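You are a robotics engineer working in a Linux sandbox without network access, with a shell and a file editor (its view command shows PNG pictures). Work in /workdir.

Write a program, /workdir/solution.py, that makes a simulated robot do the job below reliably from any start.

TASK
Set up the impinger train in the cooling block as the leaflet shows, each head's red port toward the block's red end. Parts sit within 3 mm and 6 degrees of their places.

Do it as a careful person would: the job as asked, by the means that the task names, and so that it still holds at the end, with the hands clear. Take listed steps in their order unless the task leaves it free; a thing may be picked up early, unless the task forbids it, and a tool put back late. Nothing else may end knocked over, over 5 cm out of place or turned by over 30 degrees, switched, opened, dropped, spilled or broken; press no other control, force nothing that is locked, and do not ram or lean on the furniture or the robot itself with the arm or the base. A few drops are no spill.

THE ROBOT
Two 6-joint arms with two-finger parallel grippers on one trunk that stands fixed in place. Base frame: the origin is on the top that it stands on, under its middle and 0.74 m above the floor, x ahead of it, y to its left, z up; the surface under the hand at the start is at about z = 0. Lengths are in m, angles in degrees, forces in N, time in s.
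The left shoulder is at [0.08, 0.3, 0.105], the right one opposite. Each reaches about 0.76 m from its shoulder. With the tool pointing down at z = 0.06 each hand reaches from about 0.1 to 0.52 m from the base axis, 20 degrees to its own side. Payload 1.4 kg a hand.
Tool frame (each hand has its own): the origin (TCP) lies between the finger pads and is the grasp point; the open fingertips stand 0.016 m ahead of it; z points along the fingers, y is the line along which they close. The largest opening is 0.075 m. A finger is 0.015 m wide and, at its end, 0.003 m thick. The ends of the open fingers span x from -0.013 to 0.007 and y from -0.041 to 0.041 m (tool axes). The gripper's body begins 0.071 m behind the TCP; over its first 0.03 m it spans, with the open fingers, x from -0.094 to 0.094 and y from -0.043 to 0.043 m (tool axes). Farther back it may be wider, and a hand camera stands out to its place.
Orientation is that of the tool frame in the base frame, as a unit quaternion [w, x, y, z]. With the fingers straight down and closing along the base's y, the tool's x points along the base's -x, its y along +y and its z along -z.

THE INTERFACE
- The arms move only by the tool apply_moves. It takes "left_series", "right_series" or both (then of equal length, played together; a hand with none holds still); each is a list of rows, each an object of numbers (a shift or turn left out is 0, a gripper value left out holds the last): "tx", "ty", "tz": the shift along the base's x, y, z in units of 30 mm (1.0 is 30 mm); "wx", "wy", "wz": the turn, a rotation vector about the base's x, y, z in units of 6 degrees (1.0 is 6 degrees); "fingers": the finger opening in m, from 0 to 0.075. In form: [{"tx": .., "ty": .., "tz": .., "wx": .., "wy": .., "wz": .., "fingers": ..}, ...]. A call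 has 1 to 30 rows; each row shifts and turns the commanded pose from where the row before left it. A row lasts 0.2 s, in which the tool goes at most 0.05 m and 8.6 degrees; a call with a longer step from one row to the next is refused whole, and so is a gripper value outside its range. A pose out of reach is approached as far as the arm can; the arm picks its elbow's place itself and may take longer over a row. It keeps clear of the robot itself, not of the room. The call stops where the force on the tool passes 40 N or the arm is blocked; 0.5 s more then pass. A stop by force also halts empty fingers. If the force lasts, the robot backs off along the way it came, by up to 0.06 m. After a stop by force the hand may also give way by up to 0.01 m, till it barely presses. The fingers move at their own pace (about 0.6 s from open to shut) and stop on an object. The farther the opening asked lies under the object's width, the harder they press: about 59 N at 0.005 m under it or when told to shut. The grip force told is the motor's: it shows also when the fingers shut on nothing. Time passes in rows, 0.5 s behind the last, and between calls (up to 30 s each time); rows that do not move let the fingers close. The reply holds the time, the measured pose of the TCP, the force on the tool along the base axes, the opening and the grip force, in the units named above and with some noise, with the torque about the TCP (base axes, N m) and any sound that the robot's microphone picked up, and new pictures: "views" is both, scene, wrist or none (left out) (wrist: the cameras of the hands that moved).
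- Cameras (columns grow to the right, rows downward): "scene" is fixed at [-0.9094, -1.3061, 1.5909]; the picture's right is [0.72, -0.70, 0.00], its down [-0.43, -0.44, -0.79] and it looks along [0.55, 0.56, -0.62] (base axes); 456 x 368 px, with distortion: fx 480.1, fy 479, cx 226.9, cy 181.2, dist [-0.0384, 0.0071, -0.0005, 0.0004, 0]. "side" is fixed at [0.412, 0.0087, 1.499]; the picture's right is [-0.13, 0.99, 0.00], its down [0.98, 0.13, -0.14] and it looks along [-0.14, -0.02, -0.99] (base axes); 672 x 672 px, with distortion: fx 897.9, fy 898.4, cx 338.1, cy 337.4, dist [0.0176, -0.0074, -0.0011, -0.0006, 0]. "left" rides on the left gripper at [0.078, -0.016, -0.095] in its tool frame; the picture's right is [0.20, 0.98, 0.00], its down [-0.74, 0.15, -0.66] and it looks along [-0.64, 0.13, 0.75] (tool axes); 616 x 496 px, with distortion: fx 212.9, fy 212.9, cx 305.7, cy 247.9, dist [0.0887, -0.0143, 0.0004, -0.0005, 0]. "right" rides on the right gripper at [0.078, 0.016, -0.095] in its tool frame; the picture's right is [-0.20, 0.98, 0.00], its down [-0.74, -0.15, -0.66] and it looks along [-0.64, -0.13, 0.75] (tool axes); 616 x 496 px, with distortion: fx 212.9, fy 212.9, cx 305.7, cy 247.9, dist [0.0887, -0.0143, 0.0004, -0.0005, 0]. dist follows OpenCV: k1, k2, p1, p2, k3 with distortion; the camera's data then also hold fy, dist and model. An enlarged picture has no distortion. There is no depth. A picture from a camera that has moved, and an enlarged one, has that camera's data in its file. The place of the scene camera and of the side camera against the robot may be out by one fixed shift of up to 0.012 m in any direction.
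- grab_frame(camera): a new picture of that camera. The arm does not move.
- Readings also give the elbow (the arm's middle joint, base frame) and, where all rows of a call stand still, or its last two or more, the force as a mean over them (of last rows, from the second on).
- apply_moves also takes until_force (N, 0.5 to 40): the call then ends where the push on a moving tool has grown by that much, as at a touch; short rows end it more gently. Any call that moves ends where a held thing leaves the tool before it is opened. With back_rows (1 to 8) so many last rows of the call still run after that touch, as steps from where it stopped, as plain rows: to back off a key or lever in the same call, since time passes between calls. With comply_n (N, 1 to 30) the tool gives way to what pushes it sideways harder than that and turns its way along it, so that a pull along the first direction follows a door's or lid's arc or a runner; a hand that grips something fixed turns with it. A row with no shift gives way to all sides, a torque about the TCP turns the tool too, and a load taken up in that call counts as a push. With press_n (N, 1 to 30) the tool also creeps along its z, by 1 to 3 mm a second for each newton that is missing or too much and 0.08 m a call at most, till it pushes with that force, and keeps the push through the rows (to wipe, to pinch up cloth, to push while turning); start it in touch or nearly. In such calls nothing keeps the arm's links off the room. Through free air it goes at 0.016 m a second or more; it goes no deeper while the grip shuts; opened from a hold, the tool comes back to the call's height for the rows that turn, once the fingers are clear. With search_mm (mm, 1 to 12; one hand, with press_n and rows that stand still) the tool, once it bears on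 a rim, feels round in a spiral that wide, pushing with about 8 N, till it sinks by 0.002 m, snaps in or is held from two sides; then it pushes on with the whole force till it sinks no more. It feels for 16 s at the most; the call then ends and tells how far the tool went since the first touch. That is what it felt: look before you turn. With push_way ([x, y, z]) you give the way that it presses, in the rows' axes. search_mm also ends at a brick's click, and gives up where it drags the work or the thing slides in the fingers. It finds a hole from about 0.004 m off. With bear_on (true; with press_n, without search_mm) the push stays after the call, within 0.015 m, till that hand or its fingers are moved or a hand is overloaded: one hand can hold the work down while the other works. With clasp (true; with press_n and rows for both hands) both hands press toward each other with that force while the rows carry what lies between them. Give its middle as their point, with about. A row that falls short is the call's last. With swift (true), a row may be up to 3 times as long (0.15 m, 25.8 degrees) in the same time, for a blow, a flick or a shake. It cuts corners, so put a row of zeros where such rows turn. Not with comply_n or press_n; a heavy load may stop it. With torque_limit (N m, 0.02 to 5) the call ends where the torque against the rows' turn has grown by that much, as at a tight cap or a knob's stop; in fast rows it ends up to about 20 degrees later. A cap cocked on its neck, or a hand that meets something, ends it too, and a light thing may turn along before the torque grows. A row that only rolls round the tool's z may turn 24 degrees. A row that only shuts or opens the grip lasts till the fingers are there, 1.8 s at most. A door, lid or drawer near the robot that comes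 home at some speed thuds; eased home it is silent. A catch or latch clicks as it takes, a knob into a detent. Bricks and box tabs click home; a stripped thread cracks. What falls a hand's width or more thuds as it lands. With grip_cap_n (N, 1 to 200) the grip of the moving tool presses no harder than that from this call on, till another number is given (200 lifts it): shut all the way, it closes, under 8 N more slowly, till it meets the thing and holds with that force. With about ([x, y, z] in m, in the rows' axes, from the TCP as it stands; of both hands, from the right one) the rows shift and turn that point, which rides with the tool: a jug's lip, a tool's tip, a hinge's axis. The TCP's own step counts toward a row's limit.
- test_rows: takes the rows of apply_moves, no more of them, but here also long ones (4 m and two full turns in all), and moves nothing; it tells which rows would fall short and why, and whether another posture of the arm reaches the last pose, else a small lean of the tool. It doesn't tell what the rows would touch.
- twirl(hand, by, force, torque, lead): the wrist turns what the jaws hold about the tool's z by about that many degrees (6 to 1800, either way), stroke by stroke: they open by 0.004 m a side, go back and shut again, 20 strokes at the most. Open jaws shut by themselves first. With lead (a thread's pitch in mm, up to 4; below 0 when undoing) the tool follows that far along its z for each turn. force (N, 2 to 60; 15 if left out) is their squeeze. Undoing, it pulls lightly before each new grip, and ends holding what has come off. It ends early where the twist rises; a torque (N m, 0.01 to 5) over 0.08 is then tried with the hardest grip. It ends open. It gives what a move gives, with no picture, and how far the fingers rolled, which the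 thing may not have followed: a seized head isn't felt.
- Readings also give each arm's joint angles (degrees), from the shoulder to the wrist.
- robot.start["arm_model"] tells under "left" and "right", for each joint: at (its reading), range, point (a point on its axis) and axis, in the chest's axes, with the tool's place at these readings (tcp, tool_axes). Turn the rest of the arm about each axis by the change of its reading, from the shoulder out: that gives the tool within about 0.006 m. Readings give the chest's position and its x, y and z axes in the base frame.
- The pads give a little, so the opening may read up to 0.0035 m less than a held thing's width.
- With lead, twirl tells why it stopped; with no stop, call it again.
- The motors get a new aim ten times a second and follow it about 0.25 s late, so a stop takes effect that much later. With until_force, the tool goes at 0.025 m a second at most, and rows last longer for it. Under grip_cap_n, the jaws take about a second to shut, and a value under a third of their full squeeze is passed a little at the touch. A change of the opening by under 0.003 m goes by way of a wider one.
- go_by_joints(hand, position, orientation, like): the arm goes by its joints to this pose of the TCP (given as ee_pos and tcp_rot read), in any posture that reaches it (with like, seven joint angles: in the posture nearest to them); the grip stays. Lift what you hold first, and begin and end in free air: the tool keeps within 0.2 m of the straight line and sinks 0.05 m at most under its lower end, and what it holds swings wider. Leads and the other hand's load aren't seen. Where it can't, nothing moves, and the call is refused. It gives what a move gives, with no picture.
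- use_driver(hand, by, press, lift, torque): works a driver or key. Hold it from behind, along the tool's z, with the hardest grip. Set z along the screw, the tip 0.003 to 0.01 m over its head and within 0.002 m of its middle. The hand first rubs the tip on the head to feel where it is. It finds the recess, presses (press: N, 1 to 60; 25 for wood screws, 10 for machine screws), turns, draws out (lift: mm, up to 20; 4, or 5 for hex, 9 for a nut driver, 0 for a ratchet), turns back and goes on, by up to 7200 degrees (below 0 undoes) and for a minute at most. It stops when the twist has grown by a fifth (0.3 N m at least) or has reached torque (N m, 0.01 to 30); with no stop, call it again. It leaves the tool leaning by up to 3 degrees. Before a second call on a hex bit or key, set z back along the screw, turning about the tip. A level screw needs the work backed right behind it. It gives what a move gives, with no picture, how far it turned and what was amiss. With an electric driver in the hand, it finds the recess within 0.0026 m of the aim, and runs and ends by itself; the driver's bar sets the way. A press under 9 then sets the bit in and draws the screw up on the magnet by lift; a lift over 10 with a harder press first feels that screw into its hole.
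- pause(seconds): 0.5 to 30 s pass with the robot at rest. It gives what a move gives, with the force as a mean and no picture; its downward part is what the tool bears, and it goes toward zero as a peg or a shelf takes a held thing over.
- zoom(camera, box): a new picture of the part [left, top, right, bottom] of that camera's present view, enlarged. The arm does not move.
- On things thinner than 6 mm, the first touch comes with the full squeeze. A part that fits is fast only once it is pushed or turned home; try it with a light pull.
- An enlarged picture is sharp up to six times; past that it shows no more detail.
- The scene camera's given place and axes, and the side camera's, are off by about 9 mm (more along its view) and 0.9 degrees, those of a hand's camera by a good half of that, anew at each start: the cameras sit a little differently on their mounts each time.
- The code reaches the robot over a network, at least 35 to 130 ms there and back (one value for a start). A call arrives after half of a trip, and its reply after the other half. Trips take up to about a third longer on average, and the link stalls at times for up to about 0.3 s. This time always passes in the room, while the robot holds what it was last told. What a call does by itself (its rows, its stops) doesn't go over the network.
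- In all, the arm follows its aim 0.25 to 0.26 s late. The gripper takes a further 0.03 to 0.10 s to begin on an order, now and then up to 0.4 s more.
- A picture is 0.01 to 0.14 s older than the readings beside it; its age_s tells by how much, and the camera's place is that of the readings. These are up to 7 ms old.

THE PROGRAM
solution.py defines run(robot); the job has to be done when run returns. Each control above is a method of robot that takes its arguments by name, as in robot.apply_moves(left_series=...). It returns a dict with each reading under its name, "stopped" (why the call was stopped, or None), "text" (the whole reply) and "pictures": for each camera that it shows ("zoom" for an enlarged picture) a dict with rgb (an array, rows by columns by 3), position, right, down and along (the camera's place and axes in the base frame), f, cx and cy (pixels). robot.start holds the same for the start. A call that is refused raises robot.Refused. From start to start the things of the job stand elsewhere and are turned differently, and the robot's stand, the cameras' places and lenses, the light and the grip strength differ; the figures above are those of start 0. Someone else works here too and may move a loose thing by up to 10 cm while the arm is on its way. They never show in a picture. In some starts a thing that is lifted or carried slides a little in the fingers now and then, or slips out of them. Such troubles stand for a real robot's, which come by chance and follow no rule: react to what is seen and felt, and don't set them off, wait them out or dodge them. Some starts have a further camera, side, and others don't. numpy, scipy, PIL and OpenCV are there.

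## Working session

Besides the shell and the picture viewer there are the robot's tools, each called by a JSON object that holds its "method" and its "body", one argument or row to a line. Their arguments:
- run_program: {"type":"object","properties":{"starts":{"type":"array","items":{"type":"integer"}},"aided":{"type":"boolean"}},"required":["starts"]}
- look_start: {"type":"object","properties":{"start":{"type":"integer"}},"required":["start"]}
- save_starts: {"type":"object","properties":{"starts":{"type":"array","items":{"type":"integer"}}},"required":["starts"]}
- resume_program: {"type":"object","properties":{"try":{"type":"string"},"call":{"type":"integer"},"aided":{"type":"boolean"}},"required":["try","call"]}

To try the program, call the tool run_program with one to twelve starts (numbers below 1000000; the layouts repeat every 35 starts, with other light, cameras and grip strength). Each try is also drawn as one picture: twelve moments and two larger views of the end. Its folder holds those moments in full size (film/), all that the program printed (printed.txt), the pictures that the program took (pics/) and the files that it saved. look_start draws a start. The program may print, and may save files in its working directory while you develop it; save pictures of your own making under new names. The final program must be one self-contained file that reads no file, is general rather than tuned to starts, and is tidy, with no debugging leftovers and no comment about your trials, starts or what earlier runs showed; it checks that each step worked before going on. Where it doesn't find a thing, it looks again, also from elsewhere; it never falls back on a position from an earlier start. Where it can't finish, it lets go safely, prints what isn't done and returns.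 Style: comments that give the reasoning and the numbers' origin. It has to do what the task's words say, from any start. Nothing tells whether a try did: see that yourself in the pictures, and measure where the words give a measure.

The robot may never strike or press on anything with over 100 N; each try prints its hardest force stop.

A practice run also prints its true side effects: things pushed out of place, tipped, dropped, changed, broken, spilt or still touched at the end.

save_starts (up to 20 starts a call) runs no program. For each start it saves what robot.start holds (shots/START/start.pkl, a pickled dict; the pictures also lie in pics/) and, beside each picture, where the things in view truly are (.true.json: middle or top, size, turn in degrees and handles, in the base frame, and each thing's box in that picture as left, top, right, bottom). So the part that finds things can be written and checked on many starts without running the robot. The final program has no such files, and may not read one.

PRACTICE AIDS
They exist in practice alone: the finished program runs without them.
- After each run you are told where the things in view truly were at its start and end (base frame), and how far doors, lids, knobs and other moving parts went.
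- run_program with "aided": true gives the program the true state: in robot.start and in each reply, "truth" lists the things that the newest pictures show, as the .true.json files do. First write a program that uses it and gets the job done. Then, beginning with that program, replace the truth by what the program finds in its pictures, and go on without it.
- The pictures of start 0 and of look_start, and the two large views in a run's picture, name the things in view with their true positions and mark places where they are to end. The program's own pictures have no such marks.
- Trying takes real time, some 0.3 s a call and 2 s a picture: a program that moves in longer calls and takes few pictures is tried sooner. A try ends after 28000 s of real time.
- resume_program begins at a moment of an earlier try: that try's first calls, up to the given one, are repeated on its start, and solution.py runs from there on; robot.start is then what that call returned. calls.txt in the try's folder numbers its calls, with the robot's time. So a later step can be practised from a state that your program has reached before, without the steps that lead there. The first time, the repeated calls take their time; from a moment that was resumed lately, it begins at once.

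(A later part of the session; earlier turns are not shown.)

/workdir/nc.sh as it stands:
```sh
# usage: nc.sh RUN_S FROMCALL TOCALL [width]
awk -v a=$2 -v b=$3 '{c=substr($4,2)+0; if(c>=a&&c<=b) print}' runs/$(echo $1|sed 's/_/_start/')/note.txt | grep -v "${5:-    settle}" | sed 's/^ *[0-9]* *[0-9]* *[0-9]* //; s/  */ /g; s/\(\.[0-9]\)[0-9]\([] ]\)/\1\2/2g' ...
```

```bash
cd /workdir; cat src/70_plan.py
```

```text
# ---------------------------------------------------------------------------
# Choosing grips
# ---------------------------------------------------------------------------

PLAY, LEAST_PLAY = 5 * MM, 3 * MM  # between a part and each finger, before taking it and after leaving it
HOVER = 14 * MM  # over a mouth, before the part has been measured against it
# Where no plain grip has room, the hand may come a little shallower, to one side or askew; the part gives way to it.
SKEWS = np.array([pose(position=[-x * MM, 0, -z * MM]) @ about_pads(axis_rot(0, a * DEG) @ axis_rot(1, b * DEG))
                  for x, z, a, b in itertools.product((0, 3), (0, 3), (0, 15, -15), (0, 7.5))])
SKEW_COSTS = np.array([*map(sum, itertools.product((0, 1.2), (0, 1.2), (0, 1.2, 1.2), (0, 0.1)))])
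Hold = collections.namedtuple("Hold", "cost arm place tool width opening way_out")


def straight_up(height):
    return np.outer(np.linspace(min(height, 36 * MM) / 3, height, 4), [0, 0, 1, 0])[None]


def ways_out(room, body, choosy):
    """Ways (four points each, see Chain.moved) on which a loose part can be lifted: the freest few, or all that will do."""
    if clearance(placed(body.pose, body.shape.balls), room.obstacles).min() < -7 * MM:  # it sticks in a hole
        return straight_up(60 * MM)
    around_it = turns(30)[:, None, :, 0] * np.array([[0], [30], [60], [90]]) + EZ * np.array([[12], [18], [30], [60]])
    ways = np.r_[straight_up(60 * MM)[..., :3], around_it * MM]
    ways = ways if choosy else np.r_[ways, ways[:, [0, 1, 1, 1]]]
    now, room = room.for_load(body.kind, body.pose), room.for_load(body.kind, shifted(body.pose, ways))
    worth = np.minimum(room, 12 * MM).sum(1) + 8 * MM * (np.arange(len(ways)) == 0)
    worth -= (room.min(1) < min(now - 1.5 * MM, 0)) | (room[:, -1] < 3 * MM)
    ways = np.dstack([ways, np.clip(room / (3 * body.shape.radius), 0, 12 * DEG)])  # a lean may use two thirds of the room
    return ways[np.argsort(-worth)[:min((worth > worth.max() - 4 * MM).sum(), 3) if choosy else (worth > worth.max() - 0.5).sum()]]


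@functools.cache
def skew_costs(kind):
    """What each skew adds to the cost of each grip. The open fingers must pass the part, and the pads still meet it."""
    costs, pad = np.tile(SKEW_COSTS[:, None], len(kind.grips)), FINGER_FACE[FINGER_FACE[:, 2] > -3 * MM]
    for k, side in itertools.product(range(len(kind.grips)), (EY, -EY)):
        shut = pad + side * kind.widths[k] / 2
        gaps = kind.shape.distance(apply(kind.grips[k], shut))
        touched = placed(inverse(SKEWS[1:]), np.insert(shut[gaps < gaps.min() + 0.2 * MM], 3, 0, 1))
        opened = np.insert(FINGER_FACE[::7] + side * (kind.widths[k] / 2 + PLAY - 2.5 * MM), 3, 0, 1)
        room = kind.shape.distance(placed(kind.grips[k] @ SKEWS[1:], opened).reshape(-1, 4)[:, :3]).reshape(len(touched), -1)
        costs[1:, k] += np.where((room.min(1) > 0) & (touched[..., 2].min(1) < 14 * MM), 0, np.inf)
    return costs


def sees_mouth(arm, tools, mouth):
    """Whether a mouth is within the picture of the hand's camera, which ends 46 degrees above its middle."""
    local = inverse(tools @ arm.mount) @ np.r_[mouth, 1]
    return -local[..., 1] < 0.9 * local[..., 2]


class Holds:
    """The costs of all grips of one arm on a part, for each of the poses that count as one place.

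    They start as lower bounds; the costly check for obstacles is made only for those in the running.
    """

    def __init__(self, room, places, tools, costs, widths, openings, ways, spoilt, watched=None):
        self.room, self.places, self.tools, self.widths, self.openings, self.ways = room, places, tools, widths, openings, ways
        self.watched = watched  # what the hand's camera has to see before the hand goes in
        sight = unit((self.tools @ room.arm.mount)[..., :3, 3] - self.tools[..., :3, 3])
        self.base = costs + 0.8 * ramp(sight[..., 2], 0.45, -0.3)  # the camera should look down on the work
        for tool, blame in spoilt:
            self.base += blame * np.exp(-norm(self.tools[..., :3, 3] - tool[:3, 3]) / 0.02
                                        - np.sum((self.tools - tool)[..., :3, :3] ** 2, (-1, -2)) / 0.3)
        self.cost = self.base + self.strain(room.arm.chain.solve(self.tools)[1])
        self.way = np.full(self.cost.shape, -1)  # which way out is best, once checked

    def add(self, cost):
        self.base, self.cost = self.base + cost, self.cost + cost

    @staticmethod
    def strain(reach):
        return np.where(reach > 3 * DEG, ramp(reach, 18 * DEG, 3 * DEG) ** 2, np.inf)

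    @classmethod
    def hindrance(cls, room, tools, openings):
        """A cost for having the hand at these poses, which grows toward the joints' ends and near obstacles."""
        q, reach = room.arm.chain.solve(tools)
        cost = cls.strain(reach)
        can = np.isfinite(cost)
        if can.any():
            things, bench = room.for_arm(q[can], np.broadcast_to(openings, can.shape)[can])
            short = np.maximum(1 * MM - things, 0.5 * MM - bench).clip(0)
            cost[can] += np.where(short <= room.slack, short / MM, np.inf)
            cost[can] += 2 * ramp(things, 9 * MM, 1 * MM) ** 2 + ramp(bench, 5 * MM, 0.5 * MM) ** 2
        return cost

    def hidden_share(self, tools):
        """How much of the watched part other things hide from the hand's camera at these poses."""
        points = self.watched.corners[::len(self.watched.corners) // 5, None]
        eyes = (tools @ self.room.arm.mount)[:, None, None, :3, 3]
        lines = points + (eyes - points) * np.linspace(0.15, 0.9, 14)[:, None]
        return (clearance(np.insert(lines, 3, 0, -1), self.room.obstacles).min(2) < 3 * MM).mean(1)

    def check(self, grips):
        """Check the best few unchecked entries of these grips: at the part, backing off from it, and lifting it."""
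        rows = np.argsort(self.cost[:, grips], axis=0, kind="stable")[:3]
        rows, columns = rows.ravel(), np.tile(grips, len(rows))
        new = (self.way[rows, columns] < 0) & np.isfinite(self.cost[rows, columns])
        at = rows[new], columns[new]
        tools, widths, openings, chain = self.tools[at], self.widths[at[1]], self.openings[at[1]], self.room.arm.chain
        cost, way = self.hindrance(self.room, tools, openings), np.zeros(len(tools), int)
        for share in (1, 0.45):
            on = np.isfinite(cost)
            cost[on] = np.maximum(cost[on], self.hindrance(self.room, chain.backed(tools[on], share * BACK_OFF), openings[on]))
        on = np.isfinite(cost)
        if self.watched:
            cost[on] += 3 * self.hidden_share(chain.backed(tools[on])) ** 2
        out = self.hindrance(self.room, chain.moved(tools[on, None, None], self.ways), widths[on, None, None]).max(2)
        cost[on], way[on] = np.maximum(cost[on], out.min(1)), out.argmin(1)
        self.cost[at], self.way[at] = self.base[at] + cost, way

    def hold(self, grip, cost):
        """The best entry of a grip, or None while that is unchecked."""
        row = self.cost[:, grip].argmin()
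        if self.way[row, grip] < 0:
            return None
        return Hold(cost, self.room.arm, self.places[row], self.tools[row, grip], self.widths[grip],
                    self.openings[grip], self.ways[self.way[row, grip]])


def least_costs(grip_costs, *places):
    return grip_costs + sum(holds.cost.min(0) for holds in places)


def cheapest(grip_costs, *places):
    """The Hold at the first of some places whose grip serves best at all of them, or None."""
    for _ in range(400):
        total = least_costs(grip_costs, *places)
        grips = np.argsort(total)[:min(10, np.isfinite(total).sum())]
        if not len(grips):
            break
        unchecked = [holds for holds in places if not holds.hold(grips[0], 0)]
        if not unchecked:
            return places[0].hold(grips[0], total[grips[0]])
        unchecked[0].check(grips)
    return None


def best_of(holds):
    return min(filter(None, holds), key=lambda hold: hold.cost, default=None)


class Planner:
    """Finds grips that serve both where a part lies and where it is to go."""

    def __init__(self, bench):
        self.bench, self.train = bench, [bench.block]
        self.spoilt, self.meant_for = [], {}  # tool poses that have failed; the spot that a part was taken for

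    def loose(self):
        return [thing for thing in self.bench.things if thing.kind in PARTS and thing not in self.train]

    def foreseen(self, step):
        """The train as it will be when that step is due."""
        train = list(self.train)
        for earlier in STEPS[len(train) - 1:STEPS.index(step)]:
            train.append(Body(earlier.kind, earlier.seat(train)))
        return train

    def last_step_of(self, body):
        return [step for step in STEPS if step.kind is body.kind][-1]

    def socket_of(self, body):
        """The step in whose mouth the body stands, well or badly, or None."""
        train = self.foreseen(STEPS[-1])
        for step in STEPS:
            if step.kind is body.kind and body.pose[2, 2] > 0.9:
                off = body.pose[:3, 3] - step.seat(train)[:3, 3]
                if norm(off[:2]) < 10 * MM and -8 * MM < off[2] < step.clears:
                    return step
        return None

    def in_the_way(self, step, *due):
        """The loose parts that lie in the place of this step's part, or over it."""
        seat = step.seat(self.train)
        there = placed(shifted(seat, np.linspace(0 * EZ, step.clears * EZ, 4)), step.kind.shape.balls)
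        return [body for body in self.loose() if body not in due and clearance(there, [body]).min() < 0]

    def holds(self, room, body, places, ways, costs=0.0, held=False, play=LEAST_PLAY):
        arm = room.arm
        grips, widths = (arm.grip[None], np.array([arm.width])) if held else (body.kind.grips, body.kind.widths)
        return Holds(room, places, places[:, None] @ grips, np.reshape(costs, (-1, 1)), widths,
                     body.kind.openings(widths, play), ways, self.spoilt)

    def where_it_lies(self, body, things=None):
        """The Holds of each arm on a loose part."""
        kind, step = body.kind, self.socket_of(body)
        rooms = [self.bench.room(arm, self.bench.others(body) if things is None else things) for arm in self.bench.arms]

        def holds(count):
            places = np.repeat(body.pose @ kind.alike, count, 0)
            grips = np.tile(kind.grips @ SKEWS[:count, None], (len(kind.alike), 1, 1, 1))
            costs = np.tile(skew_costs(kind)[:count], (len(kind.alike), 1))
            return [Holds(room, places, places[:, None] @ grips, costs, kind.widths, kind.openings(kind.widths, PLAY - room.slack / 2),
                          straight_up(step.clears + HOVER) if step else ways_out(room, body, count == 1), self.spoilt, body)
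                    for room in rooms]

        plain = holds(1)
        best = best_of(cheapest(kind.grip_costs, of_arm) for of_arm in plain)
        return plain if best and best.cost < 4 else holds(len(SKEWS))

    def where_it_goes(self, arm, body, step, held=False):
        train = self.foreseen(step)
        room = self.bench.room(arm, self.bench.others(body, *self.train) + train)
        seat, variants, costs = step.seat(train), body.kind.alike, 0.0
        if body.kind is HEAD:
            # A head may go in facing the wrong way and be turned afterwards.
            variants, wrong = pose(ROUND), np.abs(wrap(np.arange(len(ROUND)) * 15 * DEG))
            costs = np.where(wrong < 1 * DEG, 0, 0.4 + 0.5 * wrong)
        holds = self.holds(room, body, seat @ variants, straight_up(step.clears + HOVER), costs, held)
        holds.add(0.8 * ~sees_mouth(arm, shifted(holds.tools, holds.ways[0, -1, :3]), step.openings(train)[0]))
        return holds

    def direct(self, body, step):
        """The Hold with which to take a loose part straight to its seat, or None."""
        return best_of(cheapest(body.kind.grip_costs, start, self.where_it_goes(start.room.arm, body, step))
                       for start in self.where_it_lies(body))

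    def askew(self, head):
        """The angle by which a seated head's red port misses the block's red end."""
        return gap(self.train[0].pose, head.pose)[5]

    def twist(self, head):
        """The Hold with which to turn a seated head all or part of the way, or None. Its way out is the angle."""
        wrong, square = self.askew(head), np.isin(np.round(HEAD.widths / MM), (21, 42))
        angles = np.r_[2 * np.pi * np.sign(wrong), wrong * np.array([0, 0.2, 0.35, 0.5, 0.65, 0.8])] - wrong
        left = np.abs(wrap(wrong + angles))
        places = head.pose @ pose(axis_rot(2, angles[:, None] * np.linspace(0, 1, 9)))
        tools, widths, holds = places[:, :, None] @ HEAD.grips[square], HEAD.widths[square], []
        for arm, play in itertools.product(self.bench.arms, (2 * PLAY, PLAY, LEAST_PLAY)):
            room = self.bench.room(arm, self.bench.others(head))
            cost = np.where((arm.chain.solve(tools)[1] > 3 * DEG).all(1), 0, np.inf)
            for poses, more in ((tools[:, ::8], 2 * play), (arm.chain.backed(tools[:, ::8]), 2 * play), (tools, 0)):
                turn, grip = np.nonzero(np.isfinite(cost))
                hindrance = Holds.hindrance(room, poses[turn, :, grip], widths[grip, None] + more)
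                cost[turn, grip] = np.maximum(cost[turn, grip], hindrance.max(1))
            cost += (self.holds(room, head, head.pose[None], None).base[0] + HEAD.grip_costs)[square] + 0.5 * (play < PLAY)
            cost += (np.where(left < 0.1 * DEG, 0, 0.8 + 0.5 * left) + 0.1 * np.abs(angles))[:, None]
            turn, grip = np.unravel_index(cost.argmin(), cost.shape)
            if np.isfinite(cost.min()):
                holds.append(Hold(cost.min(), arm, places[turn, -1], tools[turn, 0, grip], widths[grip],
                                  widths[grip] + 2 * play, angles[turn]))
        return best_of(holds)

    def free_spots(self, body, room=None):
        """Random steady poses on the open bench between the robot and the block; for a held part, those it can reach."""
        rng, kind = self.bench.rng, body.kind
        x, y, _ = self.train[0].middle
        steady = kind.steady
        if abs(body.pose[2, 2]) < 0.5:  # what was found lying may be left as it lay
            steady = np.r_[steady, kind.on_bench([turns(30) @ body.pose[:3, :3]])]
        places = steady[rng.integers(len(steady), size=3000 if room else 600)]
        middles = rng.uniform([0.12, y - 0.4, 0], [x + 0.06, y + 0.4, 0], (len(places), 3))
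        places = shifted(places, middles - (places[:, :3, :3] @ kind.shape.middle) * [1, 1, 0])
        if room:
            places = np.r_[self.meant_for.get(body, places[:0]), places]
            places = places[room.arm.chain.solve(places[:, None] @ kind.alike @ room.arm.grip)[1].max(1) > 3 * DEG][:600]
        feet = [Bulk(arm.balls(arm.q, 0.0)[:Room.FOOT] + [0, 0, 0, 0.08]) for arm in self.bench.arms]
        free = clearance(placed(places, kind.shape.balls), self.bench.others(room and body) + feet).min(1, initial=FAR) >= FAR
        return places[free][:90]

    def by_way_of_bench(self, body, step):
        """The Hold with which to take a part that has to be put down again, or, if held, to put it down; or None."""
        holder = next((arm for arm in self.bench.arms if arm.load is body), None)
        costs, up = body.kind.grip_costs, straight_up(50 * MM)
        rooms = [self.bench.room(arm, self.bench.others(body, *self.train) + self.foreseen(step)) for arm in self.bench.arms]
        ends = [self.where_it_goes(room.arm, body, step) for room in rooms]
        starts = [] if holder else self.where_it_lies(body)
        if not holder and not best_of(cheapest(costs, start) for start in starts):
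            return None
        options = []
        for spot in self.free_spots(body, next((room for room in rooms if room.arm is holder), None)):
            places = spot @ body.kind.alike
            between = [self.holds(room, body, places, up, play=PLAY) for room in rooms]
            first = [(costs, *pair) for pair in zip(starts, between)]
            first += [(np.zeros(1), self.holds(room, body, places, up, held=True)) for room in rooms if room.arm is holder]
            options.append((first, [(costs, *pair) for pair in zip(between, ends)], spot))

        def bound(option):
            # Where no spot leads on to the seat, any other spot is a fresh chance.
            first, second = (min(least_costs(*leg).min() for leg in legs) for legs in option[:2])
            return first + min(second, 12)

        best, good_enough = None, np.inf
        for _ in range(min(len(options), 40)):
            first, second, spot = options.pop(int(np.argmin([bound(option) for option in options])))
            if bound((first, second)) >= good_enough:
                break
            hold = best_of(cheapest(*leg) for leg in first)
            if hold:
                onward = best_of(cheapest(*leg) for leg in second)
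                hold = hold._replace(cost=hold.cost + (onward.cost if onward else 12))
                if not best or hold.cost < best.cost:
                    best, self.meant_for[body] = hold, spot[None]
                good_enough = min(good_enough, best.cost) - 0.15
        return best

    def fetch(self, parts, step):
        """The part to take next for a step and the Hold on it, or None. A detour by the bench counts as 1."""
        found = [(hold.cost, body, hold) for body in parts if (hold := self.direct(body, step))]
        if min([cost for cost, _, _ in found], default=np.inf) > 3:
            found += [(hold.cost + 1, body, hold) for body in parts if (hold := self.by_way_of_bench(body, step))]
        return min(found, key=lambda entry: entry[0])[1:] if found else None

    def will_be_walled_in(self, body):
        """Whether the train will stand in the way of taking this part when its turn comes."""
        fixed = self.bench.others(*self.loose(), *self.train)

        def cost(train):
            hold = best_of(cheapest(body.kind.grip_costs, start) for start in self.where_it_lies(body, fixed + train))
            return hold.cost if hold else np.inf

        return self.train[0].distance(body.corners).min() < 0.15 and cost(self.foreseen(self.last_step_of(body))) > cost(self.train) + 1.2

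    def lies_over_block(self, body):
        over = np.abs(apply(inverse(self.train[0].pose), placed(body.pose, body.shape.balls)[:, :3]))
        return ((over[:, 0] < 0.135) & (over[:, 1] < 0.025)).any()
```

```bash
cd /workdir; cat src/80_job.py
```

```text
# ---------------------------------------------------------------------------
# The job
# ---------------------------------------------------------------------------

ASKEW = 4 * DEG  # two thirds of what the task allows, which leaves room for the error of measuring


def sits(part, seat):
    """Whether a part is home and upright. The holes leave only a head free to face any way."""
    return norm(part.pose[:3, 3] - seat[:3, 3]) < 2 * MM and angle_between(part.pose[:3, 2], seat[:3, 2]) < ASKEW


class Job:
    def __init__(self, robot):
        self.bench = Bench(robot)
        self.planner, self.train, self.within_reach, self.revisited = None, [], set(), None
        self.unfound, self.twists, self.trying, self.finished = 0, collections.Counter(), None, False

    # -- Measuring at the hand -----------------------------------------------

    def look_again(self, arm, body, hold):
        """Measure a part that is about to be taken, and whatever the fingers will come close to."""
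        bench, camera = self.bench, self.bench.camera_of(arm)
        hand = arm.balls(arm.chain.solve(hold.tool)[0], hold.opening)[Room.ARM:]
        if clearance(hand, self.train).min() < 10 * MM:
            self.take_bearings(arm, around(body.corners, 50 * MM), self.train, SURE)
        for thing in bench.others(body, *self.train):
            if thing.kind not in (MAST, FOOT_PLATE, LEAFLET) and clearance(hand, [thing]).min() < 8 * MM:
                view = camera.look(around(thing.corners, 10 * MM))
                fixture = thing.kind not in PARTS
                merit, seen = bench.best_fit([thing.at(thing.pose)], [view], bench.others(thing), 6 * MM, tracked=fixture) if view else (0, None)
                NOTE("  neighbour", thing.kind.name, merit, seen and gap(thing.pose, seen.pose) / U6, seen and SHOW(view, [seen], "nb", bench.others(thing)))
                if merit > (0.55 if fixture else SURE):
                    thing.pose = seen.pose
        view = camera.look(around(body.corners, 20 * MM))
        views = [view] + bench.views_of([body], 1, 15 * MM, skip=[camera])
        merit, seen = bench.make_out(body.kind, views, body.middle, bench.others(body), body) if view else (0, None)
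        NOTE("  again", merit, seen and gap(body.pose, nearest_alike(seen, body.pose)) / U6, seen and [SHOW(v, [seen], "again %.2f" % merit, bench.others(body)) for v in views])
        if merit > 0.8 * SURE:
            body.pose = nearest_alike(seen, body.pose)
        elif body is not self.revisited:  # else a look from elsewhere has just shown it, and has to do
            self.revisited = body
            bench.revisit(body)
            raise Surprise(f"the {body.kind.name} was not where it had been")

    def refit(self, arm, part, views, likely=()):
        """Fit a part that is in the fingers, where it may have slid or swung about the line of the grip, or in its hole."""
        bench, best, held = self.bench, (0, None), arm.load is part
        frame = arm.tool @ pose(position=EZ * 8 * MM) if held else pose(position=part.middle)
        free = np.array([5, 1.5, 5, 1.5, 10, 1.5] if held else [2, 2, 4, 3, 3, 6])
        axes = np.kron(np.eye(2), frame[:3, :3])
        rounds = [bench.rng.normal(size=(10 if spread else 1, 6)) * free * np.repeat([0.7 * MM, 1.3 * DEG], 3) * spread
                  for spread in (0, 0.6, 1.5, 3)]
        rounds.append(np.outer(np.linspace(-90, 90, 16) * DEG, np.eye(6)[4]))
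        for slips in rounds:
            places = [frame @ nudged(pose(), slip) @ inverse(frame) @ part.pose for slip in slips] + list(likely)
            for place in places:
                merit, seen = bench.best_fit([part.at(place)], views, bench.others(part), 5 * MM,
                                             axes @ doubt(free[:3], free[3:]) @ axes.T, tracked=True)
                # The farther it is said to have gone, the better the picture has to bear that out.
                merit -= 0.15 * ramp(norm(seen.middle - part.middle), 5 * MM, 20 * MM) if seen else 0
                best = (merit, seen) if merit > best[0] + 0.04 else best
            if best[0] > SURE + 0.1 * (len(slips) == 1):
                break
        NOTE("  refit", len(slips), best[0], best[1] and gap(inverse(frame) @ part.pose, inverse(frame) @ nearest_alike(best[1], part.pose)) / U6, best[1] and len(views) == 1 and SHOW(views[0], [best[1]], "load %.2f" % best[0], bench.others(part)))
        if best[0] > 0.55:
            part.pose = nearest_alike(best[1], part.pose)
            if held:
                arm.grip = inverse(part.pose) @ arm.tool
        return best[0] > 0.55

    def find_load(self, arm, hold=None):
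        """See how the part lies in the fingers now, and whether a Hold that was planned for it still suits."""
        if arm.opening < 1.5 * MM:
            raise Surprise(f"the {arm.load.kind.name} has slipped out")
        view = self.bench.camera_of(arm).look(around(arm.load.corners, 15 * MM))
        if view:
            self.refit(arm, arm.load, [view])
        if hold and differ(hold.tool, hold.place @ arm.grip, 7 * MM, 10 * DEG):
            raise Surprise(f"the {arm.load.kind.name} has slid in the fingers")

    def locate(self, view, members):
        """Correct where a picture was taken from, by the members of the train in it. Returns how well it shows them."""
        start, best = view.pose, (0, view.pose)
        for shift in [np.zeros(3), *around(np.zeros(3), 6 * MM)]:
            view.pose = shifted(start, shift)
            found, _ = fit(members, [view], {view: doubt(3, 0.3)}, self.bench.things, 7 * MM)
            share = np.concatenate([[0], *(edges.agreement() / edges.body.kind.crisp for edges in found)]).mean()
            best = (share, view.pose) if share > best[0] + 0.05 else best
            if best[0] > SURE:
                break
        view.pose, view.share = best[1], best[0]
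        return best[0]

    def take_bearings(self, arm, points, members, least=0.45):
        """Look at some points, and correct where the arm is believed to be against the train. Returns the view, or None."""
        view = self.bench.camera_of(arm).look(points)
        arm_in_view = view and inverse(view.pose) @ arm.chain.base
        if not view or self.locate(view, members) < least:
            NOTE("  unlocated", view and view.share, view and SHOW(view, members, "bearings", self.bench.things))
            return None
        if least > 0.45: NOTE("  bearings", view.share, gap(arm.tool, view.pose @ arm_in_view @ inverse(arm.chain.base) @ arm.tool) / U6, SHOW(view, members, "bearings", self.bench.things))
        arm.realign(view.pose @ arm_in_view)
        return view

    def find_facing(self, head, views):
        """Fit how a seated head is turned: a push on its ports or on a corner may have turned it."""
        tie, others = doubt(0.3, [0.1, 0.1, 8]), self.bench.others(head)
        merit, seen = self.bench.best_fit([head.at(head.pose)], views, others, 4 * MM, tie, tracked=True)
        options = [head.at(head.pose @ pose(turn)) for turn in (ROUND if merit < SURE else TWOFOLD)[1:]]
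        other_merit, other = self.bench.best_fit(options, views, others, 4 * MM, tie, tracked=True)
        merit, seen = (other_merit, other) if other_merit > merit + 0.15 else (merit, seen)
        if merit > 0.5:
            head.pose = seen.pose

    def measure(self, arm, part, step):
        """Measure a part against what it goes into, and the arm against both."""
        bench, camera, hosts = self.bench, self.bench.camera_of(arm), step.hosts(self.train)
        points = np.r_[around(part.corners, 6 * MM), around(step.openings(self.train), 0.5 * part.shape.radius + 25 * MM)]
        members = [member for member in self.train if member is not part and member.distance(points).min() < 25 * MM]
        own = self.take_bearings(arm, points, members)
        if not own:
            raise Trouble(f"the place of the {part.kind.name} is not to be seen")
        arm_in_view = inverse(own.pose) @ arm.chain.base
        views = [own] + [view for view in bench.views_of([part], 2, points=points, skip=[camera]) if self.locate(view, members) > 0.45]
        for head in hosts + [part] * (part in self.train):
            if head.kind is HEAD:
                self.find_facing(head, views)
        if not self.refit(arm, part, views, [] if arm.load else [pose(part.pose[:3, :3], step.seat(self.train)[:3, 3])]):
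            NOTE("  unmeasured", [v.camera.name + SHOW(v, [part, *members], "measure", bench.things) for v in views])
            raise Trouble(f"the {part.kind.name} could not be measured against its place")
        # A bottle has a third of a millimetre of play in its well, which its top shows fivefold.
        free = {host: doubt([0.7, 0.7, 0.1], [0.3, 0.3, 2]) for host in hosts if host is not bench.block}
        found, _ = fit([part, *members], views, free | {part: doubt(2, 3)} | {view: doubt(3, 0.3) for view in views}, bench.things, 2.5 * MM)
        place = part.pose
        arm.realign(own.pose @ arm_in_view)
        if arm.load:
            part.pose, arm.grip = place, inverse(place) @ arm.tool
        NOTE("  measure", np.array([support(found, body)[0] / body.kind.crisp for body in [part, *hosts]]), np.array([v.share for v in views]), "off", gap(step.seat(self.train), part.pose)[:3] / MM, "tilt %.1f" % (angle_between(part.pose[:3, 2], EZ) / DEG), "arm", gap(inverse(arm.chain.base) @ arm.tool, arm.tool)[:3] / MM, "yaw", np.array([self.planner.askew(h) for h in [part, *hosts] if h.kind is HEAD]) / DEG, " ".join(v.camera.name + SHOW(v, [part, *members], "measure", bench.things) for v in views))

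    def check(self, part, step):
        """Whether a part sits in its place; a no has to hold from several sides. None if no side shows the part."""
        bench, verdict = self.bench, None
        for tries, arm in enumerate(bench.nearest_arms(part.middle) * 2):
            outlook, mouths = bench.camera_of(arm).outlook(), around(step.openings(self.train) + EZ * 15 * MM, 25 * MM)
            in_sight = outlook.holds(outlook.project(mouths)) & ~outlook.blocked(mouths)
            with contextlib.suppress(Trouble):
                if tries or not in_sight.all() or norm(outlook.eye - part.middle) > 0.35:
                    bench.take_vantage(arm, mouths, 0.18, 0.3, [part, *step.hosts(self.train)])
                self.measure(arm, part, step)
                verdict = bool(sits(part, step.seat(self.train)))
                if verdict:
                    break
        return verdict

    def true_up(self):
        """The holes fix the train better than a picture does: keep only the heads' facing from what was measured."""
        for step, part in zip(STEPS, self.train[1:]):
            part.pose = step.seat(self.train) @ pose(axis_rot(2, self.planner.askew(part) * (part.kind is HEAD)))

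    # -- Taking and leaving --------------------------------------------------

    def approach(self, body, hold, tools):
        """Go to the last of some tool poses that a hand is to work through, with the other arm clear of them all.

        Returns the Hold with as wide an opening as the neighbours allow: friction lets the hand stray by up to 4 mm.
        """
        arm, room, self.trying = hold.arm, self.bench.room(hold.arm, self.bench.others(body)), hold.tool
        q = arm.chain.solve(np.array(tools))[0]
        things, bench = np.min(room.for_arm(q, hold.opening), axis=1) - 0.5 * MM
        for play in np.array([6.5, 8, 10, 12]) * MM:
            opening = min(hold.width + 2 * play, WIDE_OPEN)
            if (np.min(room.for_arm(q, opening), axis=1) > [min(things, play), min(bench, 4 * MM)]).all():
                hold = hold._replace(opening=max(opening, hold.opening))
        self.bench.make_way(arm, q, hold.opening)
        self.bench.travel(arm, q[-1], None if arm.load else hold.opening)
        return hold

    def close_on(self, body, hold, tool):
        arm = hold.arm
        try:
            arm.settle(arm.chain.backed(tool, 0.75 * BACK_OFF), 1.5 * MM)
            arm.settle(arm.chain.backed(tool, 4 * MM), 8 * MM, tries=1)
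            for shallower in (0, 3 * MM):
                arm.settle(arm.chain.backed(tool, shallower), 1 * MM, tries=2)
                arm.set_jaws(0)
                NOTE("  width", arm.opening / MM, gap(tool, arm.tool) / U6)
                if shallower or arm.opening < hold.width + 2.5 * MM:
                    break
                arm.set_jaws(hold.opening)  # the tips have caught a wider part of it
            if not -4.5 * MM < arm.opening - hold.width < 2.5 * MM:  # the pads give by up to 3.5 mm
                raise Trouble(f"the fingers did not close on the {body.kind.name} as they should")
        except Trouble:
            self.let_go(arm, hold.opening)
            raise

    def let_go(self, arm, opening):
        arm.load = None
        arm.set_jaws(opening)
        arm.slide(arm.chain.backed(arm.tool))

    def take(self, body, hold):
        arm, grip = hold.arm, inverse(body.pose) @ hold.tool
        NOTE("TAKE", body.kind.name, body.middle / MM, arm.side, "cost %.2f w %.0f" % (hold.cost, hold.width / MM), np.round(arm.chain.solve(hold.tool)[0] / DEG), hold.way_out[-1] / MM)
        hold = self.approach(body, hold, [*arm.chain.moved(hold.tool, hold.way_out), *arm.chain.way_back(hold.tool)])
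        self.look_again(arm, body, hold)
        tool = body.pose @ grip
        room = self.bench.room(arm, self.bench.others(body)).for_arm(arm.chain.solve(arm.chain.way_back(tool))[0], hold.opening)[0]
        if differ(hold.tool, tool, 15 * MM, 15 * DEG) or room[:2].min() < -self.bench.slack:
            raise Surprise(f"the {body.kind.name} lies otherwise than it seemed")
        self.revisited = None
        self.close_on(body, hold, tool)
        # Fingers that came askew have turned the part to the nearest plain grip.
        plain = (body.kind.alike[:, None] @ body.kind.grips).reshape(-1, 4, 4)
        closing = grip[:3, :3].T @ plain[np.square((plain - grip) * [1, 1, 1, 30]).sum((1, 2)).argmin(), :3, 1]
        arm.grip = inverse(body.pose) @ arm.tool @ about_pads(rot(np.cross(EY, closing)))
        arm.load, arm.width = body, hold.width
        arm.slide(*arm.chain.moved(arm.tool, hold.way_out))
        self.find_load(arm)

    def put_down(self, hold):
        arm, part = hold.arm, hold.arm.load
        NOTE("DOWN", part.kind.name, hold.place[:3, 3] / MM, "cost %.2f" % hold.cost, np.round(arm.chain.solve(hold.tool)[0] / DEG))
        hold = self.approach(part, hold, [*arm.chain.way_back(hold.tool), *arm.chain.moved(hold.tool, hold.way_out)])
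        self.find_load(arm, hold)
        arm.settle(shifted(hold.place @ arm.grip, 6 * MM * EZ), 1.5 * MM)
        arm.slide(hold.place @ arm.grip, pace=3 * MM)
        self.let_go(arm, hold.opening)
        self.bench.revisit(part)

    def insert(self, hold, step):
        arm, part = hold.arm, hold.arm.load
        facing = inverse(step.seat(self.train)) @ hold.place
        NOTE("INSERT", len(self.train), part.kind.name, "cost %.2f" % hold.cost, "facing %.0f" % (rotvec(facing[:3, :3])[2] / DEG), np.round(arm.chain.solve(hold.tool)[0] / DEG))

        def over_seat(height):
            return step.seat(self.train) @ facing @ pose(position=EZ * height)

        def aim():
            """How far the ends that go into the mouths are to the side of them, and how much the part leans."""
            ends = apply(inverse(over_seat(step.enters)), step.openings(self.train))
            off = (apply(part.pose, ends) - step.openings(self.train)) @ self.train[0].pose[:3, :2]
            return norm(off).max(), angle_between(part.pose[:3, 2], self.train[0].pose[:3, 2])

        hold = self.approach(part, hold, [*arm.chain.way_back(hold.tool), *arm.chain.moved(hold.tool, hold.way_out)])
        self.find_load(arm, hold)
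        # A head's thin tip has 11 mm of play in the bottle, so it may go in unseen.
        if sees_mouth(arm, arm.tool, step.openings(self.train)[0]):
            self.measure(arm, part, step)
        try:
            arm.settle(over_seat(step.clears + 9 * MM) @ arm.grip, 2.5 * MM)
            for attempt in range(4):
                arm.settle(over_seat(step.enters + 5 * MM) @ arm.grip, 1.2 * MM)
                if attempt % 2 == 0:
                    ends = around(step.openings(self.train) + EZ * 8 * MM, 8 * MM)
                    self.bench.take_vantage(self.bench.other_arm(arm), np.r_[ends, [part.middle]], 0.18, 0.35, [part, *step.hosts(self.train)], helping=True)
                for _ in range(3):
                    self.measure(arm, part, step)
                    NOTE("  aim", aim()[0] / MM, aim()[1] / DEG)
                    close = aim()[0] < 2 * MM and aim()[1] < 2 * DEG
                    arm.settle(over_seat(step.enters + 3 * MM) @ arm.grip, 1 * MM, tries=2)
                    if close:
                        break
                entered = over_seat(step.enters - 7 * MM) @ arm.grip
                arm.wriggle(entered, (1.5 + 0.5 * attempt) * MM, 0.5 * MM)
                NOTE("  in", gap(entered, arm.tool) / U6, DEV["last"][arm.side + "_contact_force"])
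                if gap(entered, arm.tool)[2] < 3 * MM:
                    break
            else:
                raise Trouble(f"the {part.kind.name} caught on the rim")
            arm.wriggle(over_seat(-4 * MM) @ arm.grip, 1 * MM, 1.5 * MM)
        except Trouble:
            arm.slide(shifted(arm.tool, EZ * gap(part.pose, over_seat(step.clears + HOVER))[2]))
            raise
        NOTE("  home", gap(over_seat(0) @ arm.grip, arm.tool) / U6, DEV["last"][arm.side + "_contact_force"], DEV["last"]["text"][-150:].replace("\n", "|") if "sound" in DEV["last"]["text"] else "")
        self.let_go(arm, hold.opening)
        self.measure(arm, part, step)
        if not sits(part, step.seat(self.train)):
            raise Trouble(f"the {part.kind.name} does not sit properly")
        self.train.append(part)

    def turn(self, head, hold):
        """Turn a head where it sits."""
        arm, step, grip = hold.arm, STEPS[self.train.index(head) - 1], inverse(head.pose) @ hold.tool
        NOTE("TURN", self.train.index(head), arm.side, "from %.0f by %.0f cost %.2f w %.0f" % (self.planner.askew(head) / DEG, hold.way_out / DEG, hold.cost, hold.width / MM), np.round(arm.chain.solve(hold.tool)[0] / DEG))
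        self.twists[head] += 1
        arc = hold.place @ pose(axis_rot(2, np.linspace(0, -hold.way_out, 13))) @ grip
        hold = self.approach(head, hold, [*arm.chain.way_back(arc[0]), *arc, *arm.chain.way_back(hold.tool)])
        self.measure(arm, head, step)
        if differ(hold.tool, head.pose @ grip, 10 * MM, 10 * DEG):
            raise Surprise("the head faces otherwise than it seemed")
        self.close_on(head, hold, head.pose @ grip)
        try:
            # The fingers have turned the head to suit themselves.
            angle = hold.way_out + gap(arm.tool @ inverse(grip), hold.place @ pose(axis_rot(2, -hold.way_out)))[5]
            pivot = pose(position=head.pose[:3, 3])
            arc = pivot @ pose(axis_rot(2, np.linspace(0, angle, 2 + int(abs(angle) / (3 * DEG))))) @ inverse(pivot) @ arm.tool
            arm.slide(*arc[1:])
            arm.settle(arc[-1], 1 * MM, tries=2)
        finally:
            head.pose = arm.tool @ inverse(grip)
            self.true_up()
            self.let_go(arm, hold.opening)
        self.measure(arm, head, step)

    # -- What to do next -----------------------------------------------------

    def deliver(self, arm):
        """Put a held part into its place if it is due and can get there, or else on the bench."""
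        planner, part, step = self.planner, arm.load, STEPS[len(self.train) - 1]
        if abs(arm.opening - arm.width) > 2 * MM:
            arm.set_jaws(0)
        if arm.opening < 1.5 * MM:
            NOTE("LOST", part.kind.name, part.middle / MM)
            arm.load = None
            arm.set_jaws(20 * MM)
            seat = step.seat(self.train)
            if part.kind is step.kind and norm(gap(part.pose, seat)[:2]) < 10 * MM:
                part.pose = pose(part.pose[:3, :3], seat[:3, 3])  # it may have dropped into its place
            else:
                self.bench.things.remove(part)
            return
        due = (part.kind is step.kind and not planner.in_the_way(step, part)
               and all(abs(planner.askew(host)) < 3 * ASKEW for host in step.hosts(self.train) if host.kind is HEAD))
        straight = due and cheapest(np.zeros(1), planner.where_it_goes(arm, part, step, held=True))
        if straight and straight.cost < 3:
            return self.insert(straight, step)
        aside = planner.by_way_of_bench(part, step if part.kind is step.kind else planner.last_step_of(part))
        if straight and not (aside and aside.cost + 1 < straight.cost):
            return self.insert(straight, step)
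        if not aside:
            raise DeadEnd(f"there is no place to put the {part.kind.name} down")
        self.put_down(aside)

    def move_aside(self, bodies):
        for body in bodies:
            hold = self.planner.by_way_of_bench(body, self.planner.last_step_of(body))
            if hold:
                self.take(body, hold)
                return True
        return False

    def neighbours(self, parts):
        near = {body: min(body.distance(part.corners).min() for part in parts) for body in self.planner.loose() if body not in parts}
        return [body for body in sorted(near, key=near.get) if near[body] < 0.1]

    def square_heads(self):
        for head in self.train:
            if head.kind is HEAD and abs(self.planner.askew(head)) > ASKEW and self.twists[head] < 10:
                hold = self.planner.twist(head)
                if hold:
                    self.turn(head, hold)
                    return True
        return False

    def clear_the_way(self):
        """Take one of the parts that lie on the block, or that the growing train would wall in."""
        planner = self.planner
        urgent = [body for body in planner.loose() if not planner.socket_of(body) and (
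            planner.lies_over_block(body) or body not in self.within_reach and planner.will_be_walled_in(body))]
        self.within_reach = set(planner.loose()) - set(urgent)
        return self.move_aside(urgent)

    def fetch_next(self):
        bench, planner, step = self.bench, self.planner, STEPS[len(self.train) - 1]
        parts = [body for body in planner.loose() if body.kind is step.kind]
        if not parts or len(bench.missing()) > self.unfound:
            bench.survey(2)
            self.unfound = len(bench.missing())
            if not any(body.kind is step.kind for body in planner.loose()):
                raise DeadEnd(f"no {step.kind.name} is to be found")
            return
        placed_already = [body for body in parts if planner.socket_of(body) is step]
        for part in placed_already:
            verdict = self.check(part, step)
            if verdict is not False:
                return self.train.append(part) if verdict else bench.things.remove(part)
        blocking = planner.in_the_way(step, *placed_already)
        if self.move_aside(blocking) or self.clear_the_way():
            return
        plan = not blocking and planner.fetch(placed_already or parts, step)
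        if plan:
            self.take(*plan)
        elif not self.move_aside(self.neighbours(blocking or parts)):
            for body in blocking or parts:
                bench.revisit(body)
            raise DeadEnd(f"there is no way to take a {(blocking or parts)[0].kind.name}")

    def check_train(self):
        """Look at the train again; the job goes on from the first part that is amiss. Returns whether none is."""
        for k, (step, part) in enumerate(zip(STEPS, self.train[1:]), 1):
            covered = any(part in later.hosts(self.train) for later in STEPS[:len(self.train) - 1])
            verdict = None if covered and part.kind in BOTTLES else self.check(part, step)
            if verdict is False or verdict is None and not covered:  # what carries other parts is judged by them
                del self.train[k:]
                if verdict is None:
                    self.bench.things.remove(part)
                return False
            self.true_up()
        return True

    def go_on(self):
        self.true_up()
        for arm in self.bench.arms:
            if arm.load:
                return self.deliver(arm)
        if self.square_heads():
            return
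        if len(self.train) <= len(STEPS):
            return self.fetch_next()
        self.finished = self.check_train() and not self.square_heads()

    def work(self):
        self.bench.calibrate()
        self.planner = Planner(self.bench)
        self.train = self.planner.train
        self.carry_on()

    def carry_on(self):
        troubles = collections.defaultdict(list)
        for _ in range(200):
            if self.finished:
                break
            so_far, self.trying = troubles[len(self.train)], None
            # Things are known to 2 to 4 mm, so a gap that seems too narrow by that much is still worth a try.
            self.bench.slack = min(sum(isinstance(trouble, DeadEnd) for trouble in so_far), 2) * 2 * MM
            try:
                self.go_on()
            except Trouble as trouble:
                NOTE("TROUBLE", trouble)
                if self.trying is not None:
                    self.planner.spoilt.append((self.trying, trouble.blame))
                so_far.append(trouble)
                if sum(2 if isinstance(trouble, DeadEnd) else 1 for trouble in so_far) > 14:
                    raise
            SAVE(self)

    def stand_clear(self):
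        """Put down whatever is still held, and take the hands away."""
        for arm in self.bench.arms * 3:
            with contextlib.suppress(Trouble):
                aside = arm.load and self.planner.by_way_of_bench(arm.load, self.planner.last_step_of(arm.load))
                if aside:
                    self.put_down(aside)
                self.bench.travel(arm, arm.parked)

    def undone(self):
        """What is left of the job, in words."""
        left = [f"the {step.kind.name} of step {k} is not in place" for k, step in enumerate(STEPS, 1) if k >= len(self.train)]
        left += [f"the head of step {k} is not turned to the red end" for k, part in enumerate(self.train)
                 if part.kind is HEAD and abs(self.planner.askew(part)) > ASKEW]
        return left if left or self.finished else ["the last check of the train is not made"]


def run(robot):
    job = Job(robot)
    try:
        job.work()
    except Trouble as trouble:
        print(f"Giving up: {trouble}.")
    job.stand_clear()
    print(f"Not done: {'; '.join(job.undone())}." if job.undone() else "The impinger train is set up.")
```

```bash
cd /workdir; sh nc.sh 024_51 585 606 230; echo; sh nc.sh 024_67 732 752 230; echo; sh nc.sh 024_68 704 724 230
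```

```text
c586 refit 1 1.01 [ 0.5 -0.2 -0.3 -0.0 -0.2 0.0] False
c586 measure [1.02 0.9] [0.9 0.9 1.0] off [-0.6 0.5 15.6] tilt 0.2 arm [-1.1 0.7 0.2] yaw [-0.6] right#236 left#237 scene#238
c586 aim 0.88 0.20
c589 in [ 0.47 -0.8 0.9 -0.0 -0.2 -0.2] [0.5, 0.1, 0.5]
c590 home [ 1.32 1.1 0.3 0.3 -0.7 -0.1] [1.1, 1.8, 2.2] 
c595 refit 1 1.09 [-1.4 -0.8 0.3 1.8 -4.8 -0.0] False
c595 measure [1.08 0.9] [0.9 0.9 1.0] off [0.4 0.3 0.6] tilt 5.9 arm [-1.5 1.0 0.2] yaw [-0.7] right#239 left#240 scene#241
c595 TROUBLE the nozzle does not sit properly
c598 refit 1 1.08 [ 0.1 -0.0 -0.0 -0.1 -0.1 0.0] False
c598 measure [1.07 0.9] [0.9 0.9 1. ] off [0.4 0.3 0.6] tilt 5.9 arm [-1.5 1.0 0.2 ] yaw [-0.8] right#242 left#243 scene#244
c603 refit 1 1.06 [ 0.3 -0.0 -0.3 -0.0 -0.1 -0.1] False
c603 measure [1.05 1.0] [1.1 1.0 1.1 ] off [0.4 0.3 0.6] tilt 6.0 arm [-1.3 2.8 -1.1] yaw [-0.7] left#245 side#246 scene#247

c733 refit 1 0.91 [-0.6 -0.2 0.1 0.3 -1.1 -0.2] False
c733 measure [0.9 0.94] [1.0 0.8 1. ] off [-0.6 1.2 17.1] tilt 1.6 arm [ 0.4 -0.6 0.2] yaw [-0.4] right#268 left#269 scene#270
c733 aim 1.38 1.60
c736 in [-0.13 -0.8 0.5 -0.1 0.3 0.1] [-0.6, 0.7, -0.6]
c737 home [ 0.71 1. 0.3 0.6 -0.7 0.1] [-0.4, -1.1, 0.8] 
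c742 refit 1 1.08 [-0.7 -1.4 0.1 1.5 -4.2 0.0] False
c742 measure [1.07 0.9] [1.0 0.8 0.9] off [0.5 0.1 0.6] tilt 5.4 arm [0. 0.3 0.5] yaw [-0.0] right#271 left#272 scene#273
c742 TROUBLE the nozzle does not sit properly
c745 refit 1 1.07 [-0.0 0.1 -0.0 -0.0 -0.1 0.0] False
c745 measure [1.06 0.9] [1.0 0.9 0.9] off [0.5 0.1 0.6] tilt 5.4 arm [-0.0 0.3 0.5] yaw [0.0] right#274 left#275 scene#276
c749 refit 1 1.08 [ 0.2 -0.1 -0.1 -0.0 -0.1 0.1] False
c749 measure [1.08 0.9] [1.0 1.1 1. ] off [0.5 0.0 0.6] tilt 5.5 arm [ 0.8 0.9 -0.4] yaw [0.0] left#277 right#278 scene#279

c706 refit 1 0.94 [-0.2 0.1 0.3 -0.0 0. 0.0] False
c706 measure [0.94 0.9 ] [0.9 1.0 0.8] off [-0.4 -0.2 16.8] tilt 0.3 arm [-0.9 -1.1 1.8] yaw [-0.2] right#279 left#280 scene#281
c706 aim 0.50 0.27
c708 in [ 0.55 -0.3 -4.5 -0.3 0.4 -0. ] [-4.3, -3.0, -3.0]
c709 home [ 1.23 1.4 0.3 0.0 -0.0 0.1] [2.3, 0.9, 4.4] 
c714 refit 1 1.05 [-0.6 -0.7 0.2 1.0 -4.8 0.0] False
c714 measure [1.05 0.8] [0.9 0.9 0.8] off [0.4 0.4 0.6] tilt 4.9 arm [-1.1 -0.2 1.7] yaw [-0.7] right#282 left#283 scene#284
c714 TROUBLE the nozzle does not sit properly
c717 refit 1 1.06 [ 0.2 -0.0 -0.2 -0.2 -0.1 -0.2] False
c717 measure [1.05 0.8] [0.9 0.9 0.8] off [0.4 0.3 0.6] tilt 4.9 arm [-1.0 -0.0 1.5] yaw [-0.8] right#285 left#286 scene#287
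c721 refit 1 1.13 [ 0.7 0.0 -0.3 -0.1 -0.2 -0.1] False
c721 measure [1.11 0.9] [1.0 1. ] off [0.6 0.3 0.6] tilt 5.1 arm [-1.0 -0.6 0.3] yaw [-1.1] left#288 scene#289
```

```bash
cd /workdir; sh nc.sh 024_68 725 830 170
```

```text
c725 refit 1 1.11 [ 0.4 0.9 -0.6 0.1 -0.0 0.0] False
c725 measure [1.1 0.99] [1.0 1.0 0.9] off [0.5 0.4 0.7] tilt 5.1 arm [-1.5 -1.5 2.3] yaw [-0.9] right#290 left#291 scene#292
c729 refit 1 1.00 [ 0.1 0.1 0.0 0.2 -0.1 0.1] False
c729 measure [0.99 0.9] [0.9 1.0 1.1 ] off [0.5 0.4 0.7] tilt 5.1 arm [-1.5 -0.4 2.5] yaw [-0.9] left#293 right#294 side#295
c729 TAKE nozzle [376.86 -44.2 141.9] left cost 1.4 w 22 [-45. 27. 65. 60. -11. -30.] [ 0. 0. 26. 0.]
c732 again 0.94 [-0.6 -0.1 -1.2 1.5 0.9 -0.0] ['#296']
c737 width 20.00 [-0.0 -1.0 -1.4 0.0 -0.1 -0.1]
c739 refit 1 1.13 [-0.4 -0.3 0.0 -0.0 -1.6 0.0] #297
c739 INSERT 12 nozzle cost 0.34 facing -45 [-44. 33. 55. 67. -14. -28.]
c741 refit 1 1.11 [ 0.2 -0.3 0.2 -0.0 -0. 0.0] #298
c742 refit 1 1.12 [ 0.0 -0.0 0.1 0. 0.0 -0.0] #299
c742 measure [1.12 1.0] [0.9] off [-0.8 -2.3 29.6] tilt 0.5 arm [-0.7 -1.2 1.0] yaw [-1.0] left#300
c748 refit 1 0.99 [-0.2 0.5 -0.0 0.0 -0.1 -0.0] False
c748 measure [0.98 0.9] [0.9 1.0] off [ 0.7 -0.3 17.4] tilt 0.5 arm [-0.7 -1.1 0.7] yaw [-1.1] left#301 right#302
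c748 aim 0.78 0.45
c751 in [-1.13 -0.4 -2.1 0.0 0.0 -0.0] [0.4, -0.9, 0.8]
c752 home [-0.36 -0.5 0.2 -0.1 -0.2 -0.0] [1.9, -2.5, 3.3] 
c756 refit 1 1.14 [ 0.4 0.3 -0.2 0.0 0.1 -0.1] False
c756 measure [1.12 0.9] [0.9 1.0] off [-0.0 0.1 0.3] tilt 0.2 arm [-0.9 -1.2 0.7 ] yaw [-1.1] left#303 right#304
c756 TAKE nipple [301.88 -53.8 8.0] left cost 5.8 w 16 [-61. 26. 98. 36. 24. 47.] [ 0. 0. 60. 209.4]
c759 again 0.84 [-3.0 -2.0 1.0 0.0 0.8 0.4] ['#305', '#306']
c767 width 14.60 [ 0.1 0.3 -1.6 0.0 -0.0 0.0]
c769 refit 16 0.69 [-1.6 1.1 0.7 -0.1 -0.6 -0.3] #307
c769 TROUBLE there is no place to put the nipple down
c769 DOWN nipple [249.25 53.9 7.9] cost 3.4 [-51. 1. 132. 18. -5. -8.]
c771 refit 10 0.79 [ 1.1 -1.0 0.2 0.0 0.1 0.0] #308
c779 inspect left 1.05 ['#309']
c779 TAKE nipple [261.12 36.5 9.6] right cost 2.8 w 8 [ 48. 23. 102. 46. 30. 69.] [ 0. 0. 60. 209.4]
c783 again 1.00 [-3.0 1.4 -1.0 -0.9 -0.2 0.3 ] ['#310', '#311']
c788 width 6.00 [ 2.6 1.8 -0.1 0.3 -0.6 -0.3]
c790 refit 16 0.40 [ 7.0 -1.7 1.0 -0.3 10.4 -0.4] #312
c790 INSERT 13 nipple cost 0.08 facing 60 [-29. 3. 122. 56. 60. -90.]
c793 refit 16 0.56 [10.7 -0.9 -4.5 -1.5 11.1 -2.4 ] #313
c793 TROUBLE the nipple has slid in the fingers
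c793 INSERT 13 nipple cost 0.81 facing 60 [-26. 2. 117. 60. 49. -95.]
c795 refit 10 0.94 [ -7.7 0.4 -5.5 -0.9 -16.3 0.3] #314
c795 TROUBLE the nipple has slid in the fingers
c795 INSERT 13 nipple cost 1.22 facing 60 [-29. 7. 122. 56. 65. -88.]
c797 refit 10 0.83 [-1.5 -1.0 3.1 0.7 1.7 0.7] #315
c800 refit 1 0.91 [-1.2 -1.4 5.6 0.9 3.7 1.7] False
c800 measure [0.56 0.9] [0.7 1.1 1. ] off [ 3.2 9.0 17.2] tilt 4.2 arm [2.9 2.0 0.1 ] yaw [-1.8] right#316 side#317 scene#318
c806 refit 1 0.98 [ 0.1 -0.6 1.4 0.2 1.2 0.4] False
c806 measure [0.98 1.0] [1.0 1.0 1.1] off [-0.4 -0.1 20.8] tilt 2.1 arm [2.7 0.5 3.0] yaw [-1.9] right#319 left#320 side#321
c806 aim 0.45 2.06
c811 refit 1 0.99 [-0.9 0.0 0.8 -0.0 -0.1 -0.0] False
c811 measure [0.96 1.0] [1.1 1.0 1.1] off [ 0.2 -0.3 14.7] tilt 0.5 arm [ 2.4 -0.6 3.3] yaw [-1.9] right#322 left#323 side#324
c811 aim 0.42 0.47
c813 in [-0.77 0.3 -0.3 -0.1 0.0 -0.0] [-0.2, -0.3, 1.2]
c814 home [ 0.78 0.7 0.3 0.2 -0.4 -0.2] [-1.4, 0.8, 1.6] 
c819 refit 1 0.92 [-0.8 -0.6 -1.0 -0.1 0.4 0.0] False
c819 measure [0.92 1.0] [1. 1.0 1.0] off [ 0.3 0.1 -0.0] tilt 0.2 arm [ 4.2 -0.6 2.9] yaw [-2.5] right#325 left#326 side#327
c823 refit 1 1.04 [ 0.0 0.0 -0.1 0.0 0.3 0.0] False
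c823 measure [1.04 1.1] [1.0 1.0 1.0] off [0.2 0.0 0.0] tilt 0.4 arm [ 1.3 -1.5 1.8] yaw [-1.1] right#328 side#329 scene#330
c829 refit 1 0.93 [-0.0 0.0 0.2 0.2 0.2 0.0] False
c829 measure [0.92 1.0] [1.0 1.1 0.9] off [-0.4 0.2 0.0] tilt 0.5 arm [-1.1 0.2 0.9] yaw [1.6] right#331 side#332 scene#333
c830 refit 1 1.02 [-0.1 0.3 0.4 0.2 0.0 0.0] #334
c830 measure [1.02 1.0] [1.0] off [0.0 0.3 0.8] tilt 0.3 arm [-1.6 0.7 1.2] yaw [2.2] right#335
```

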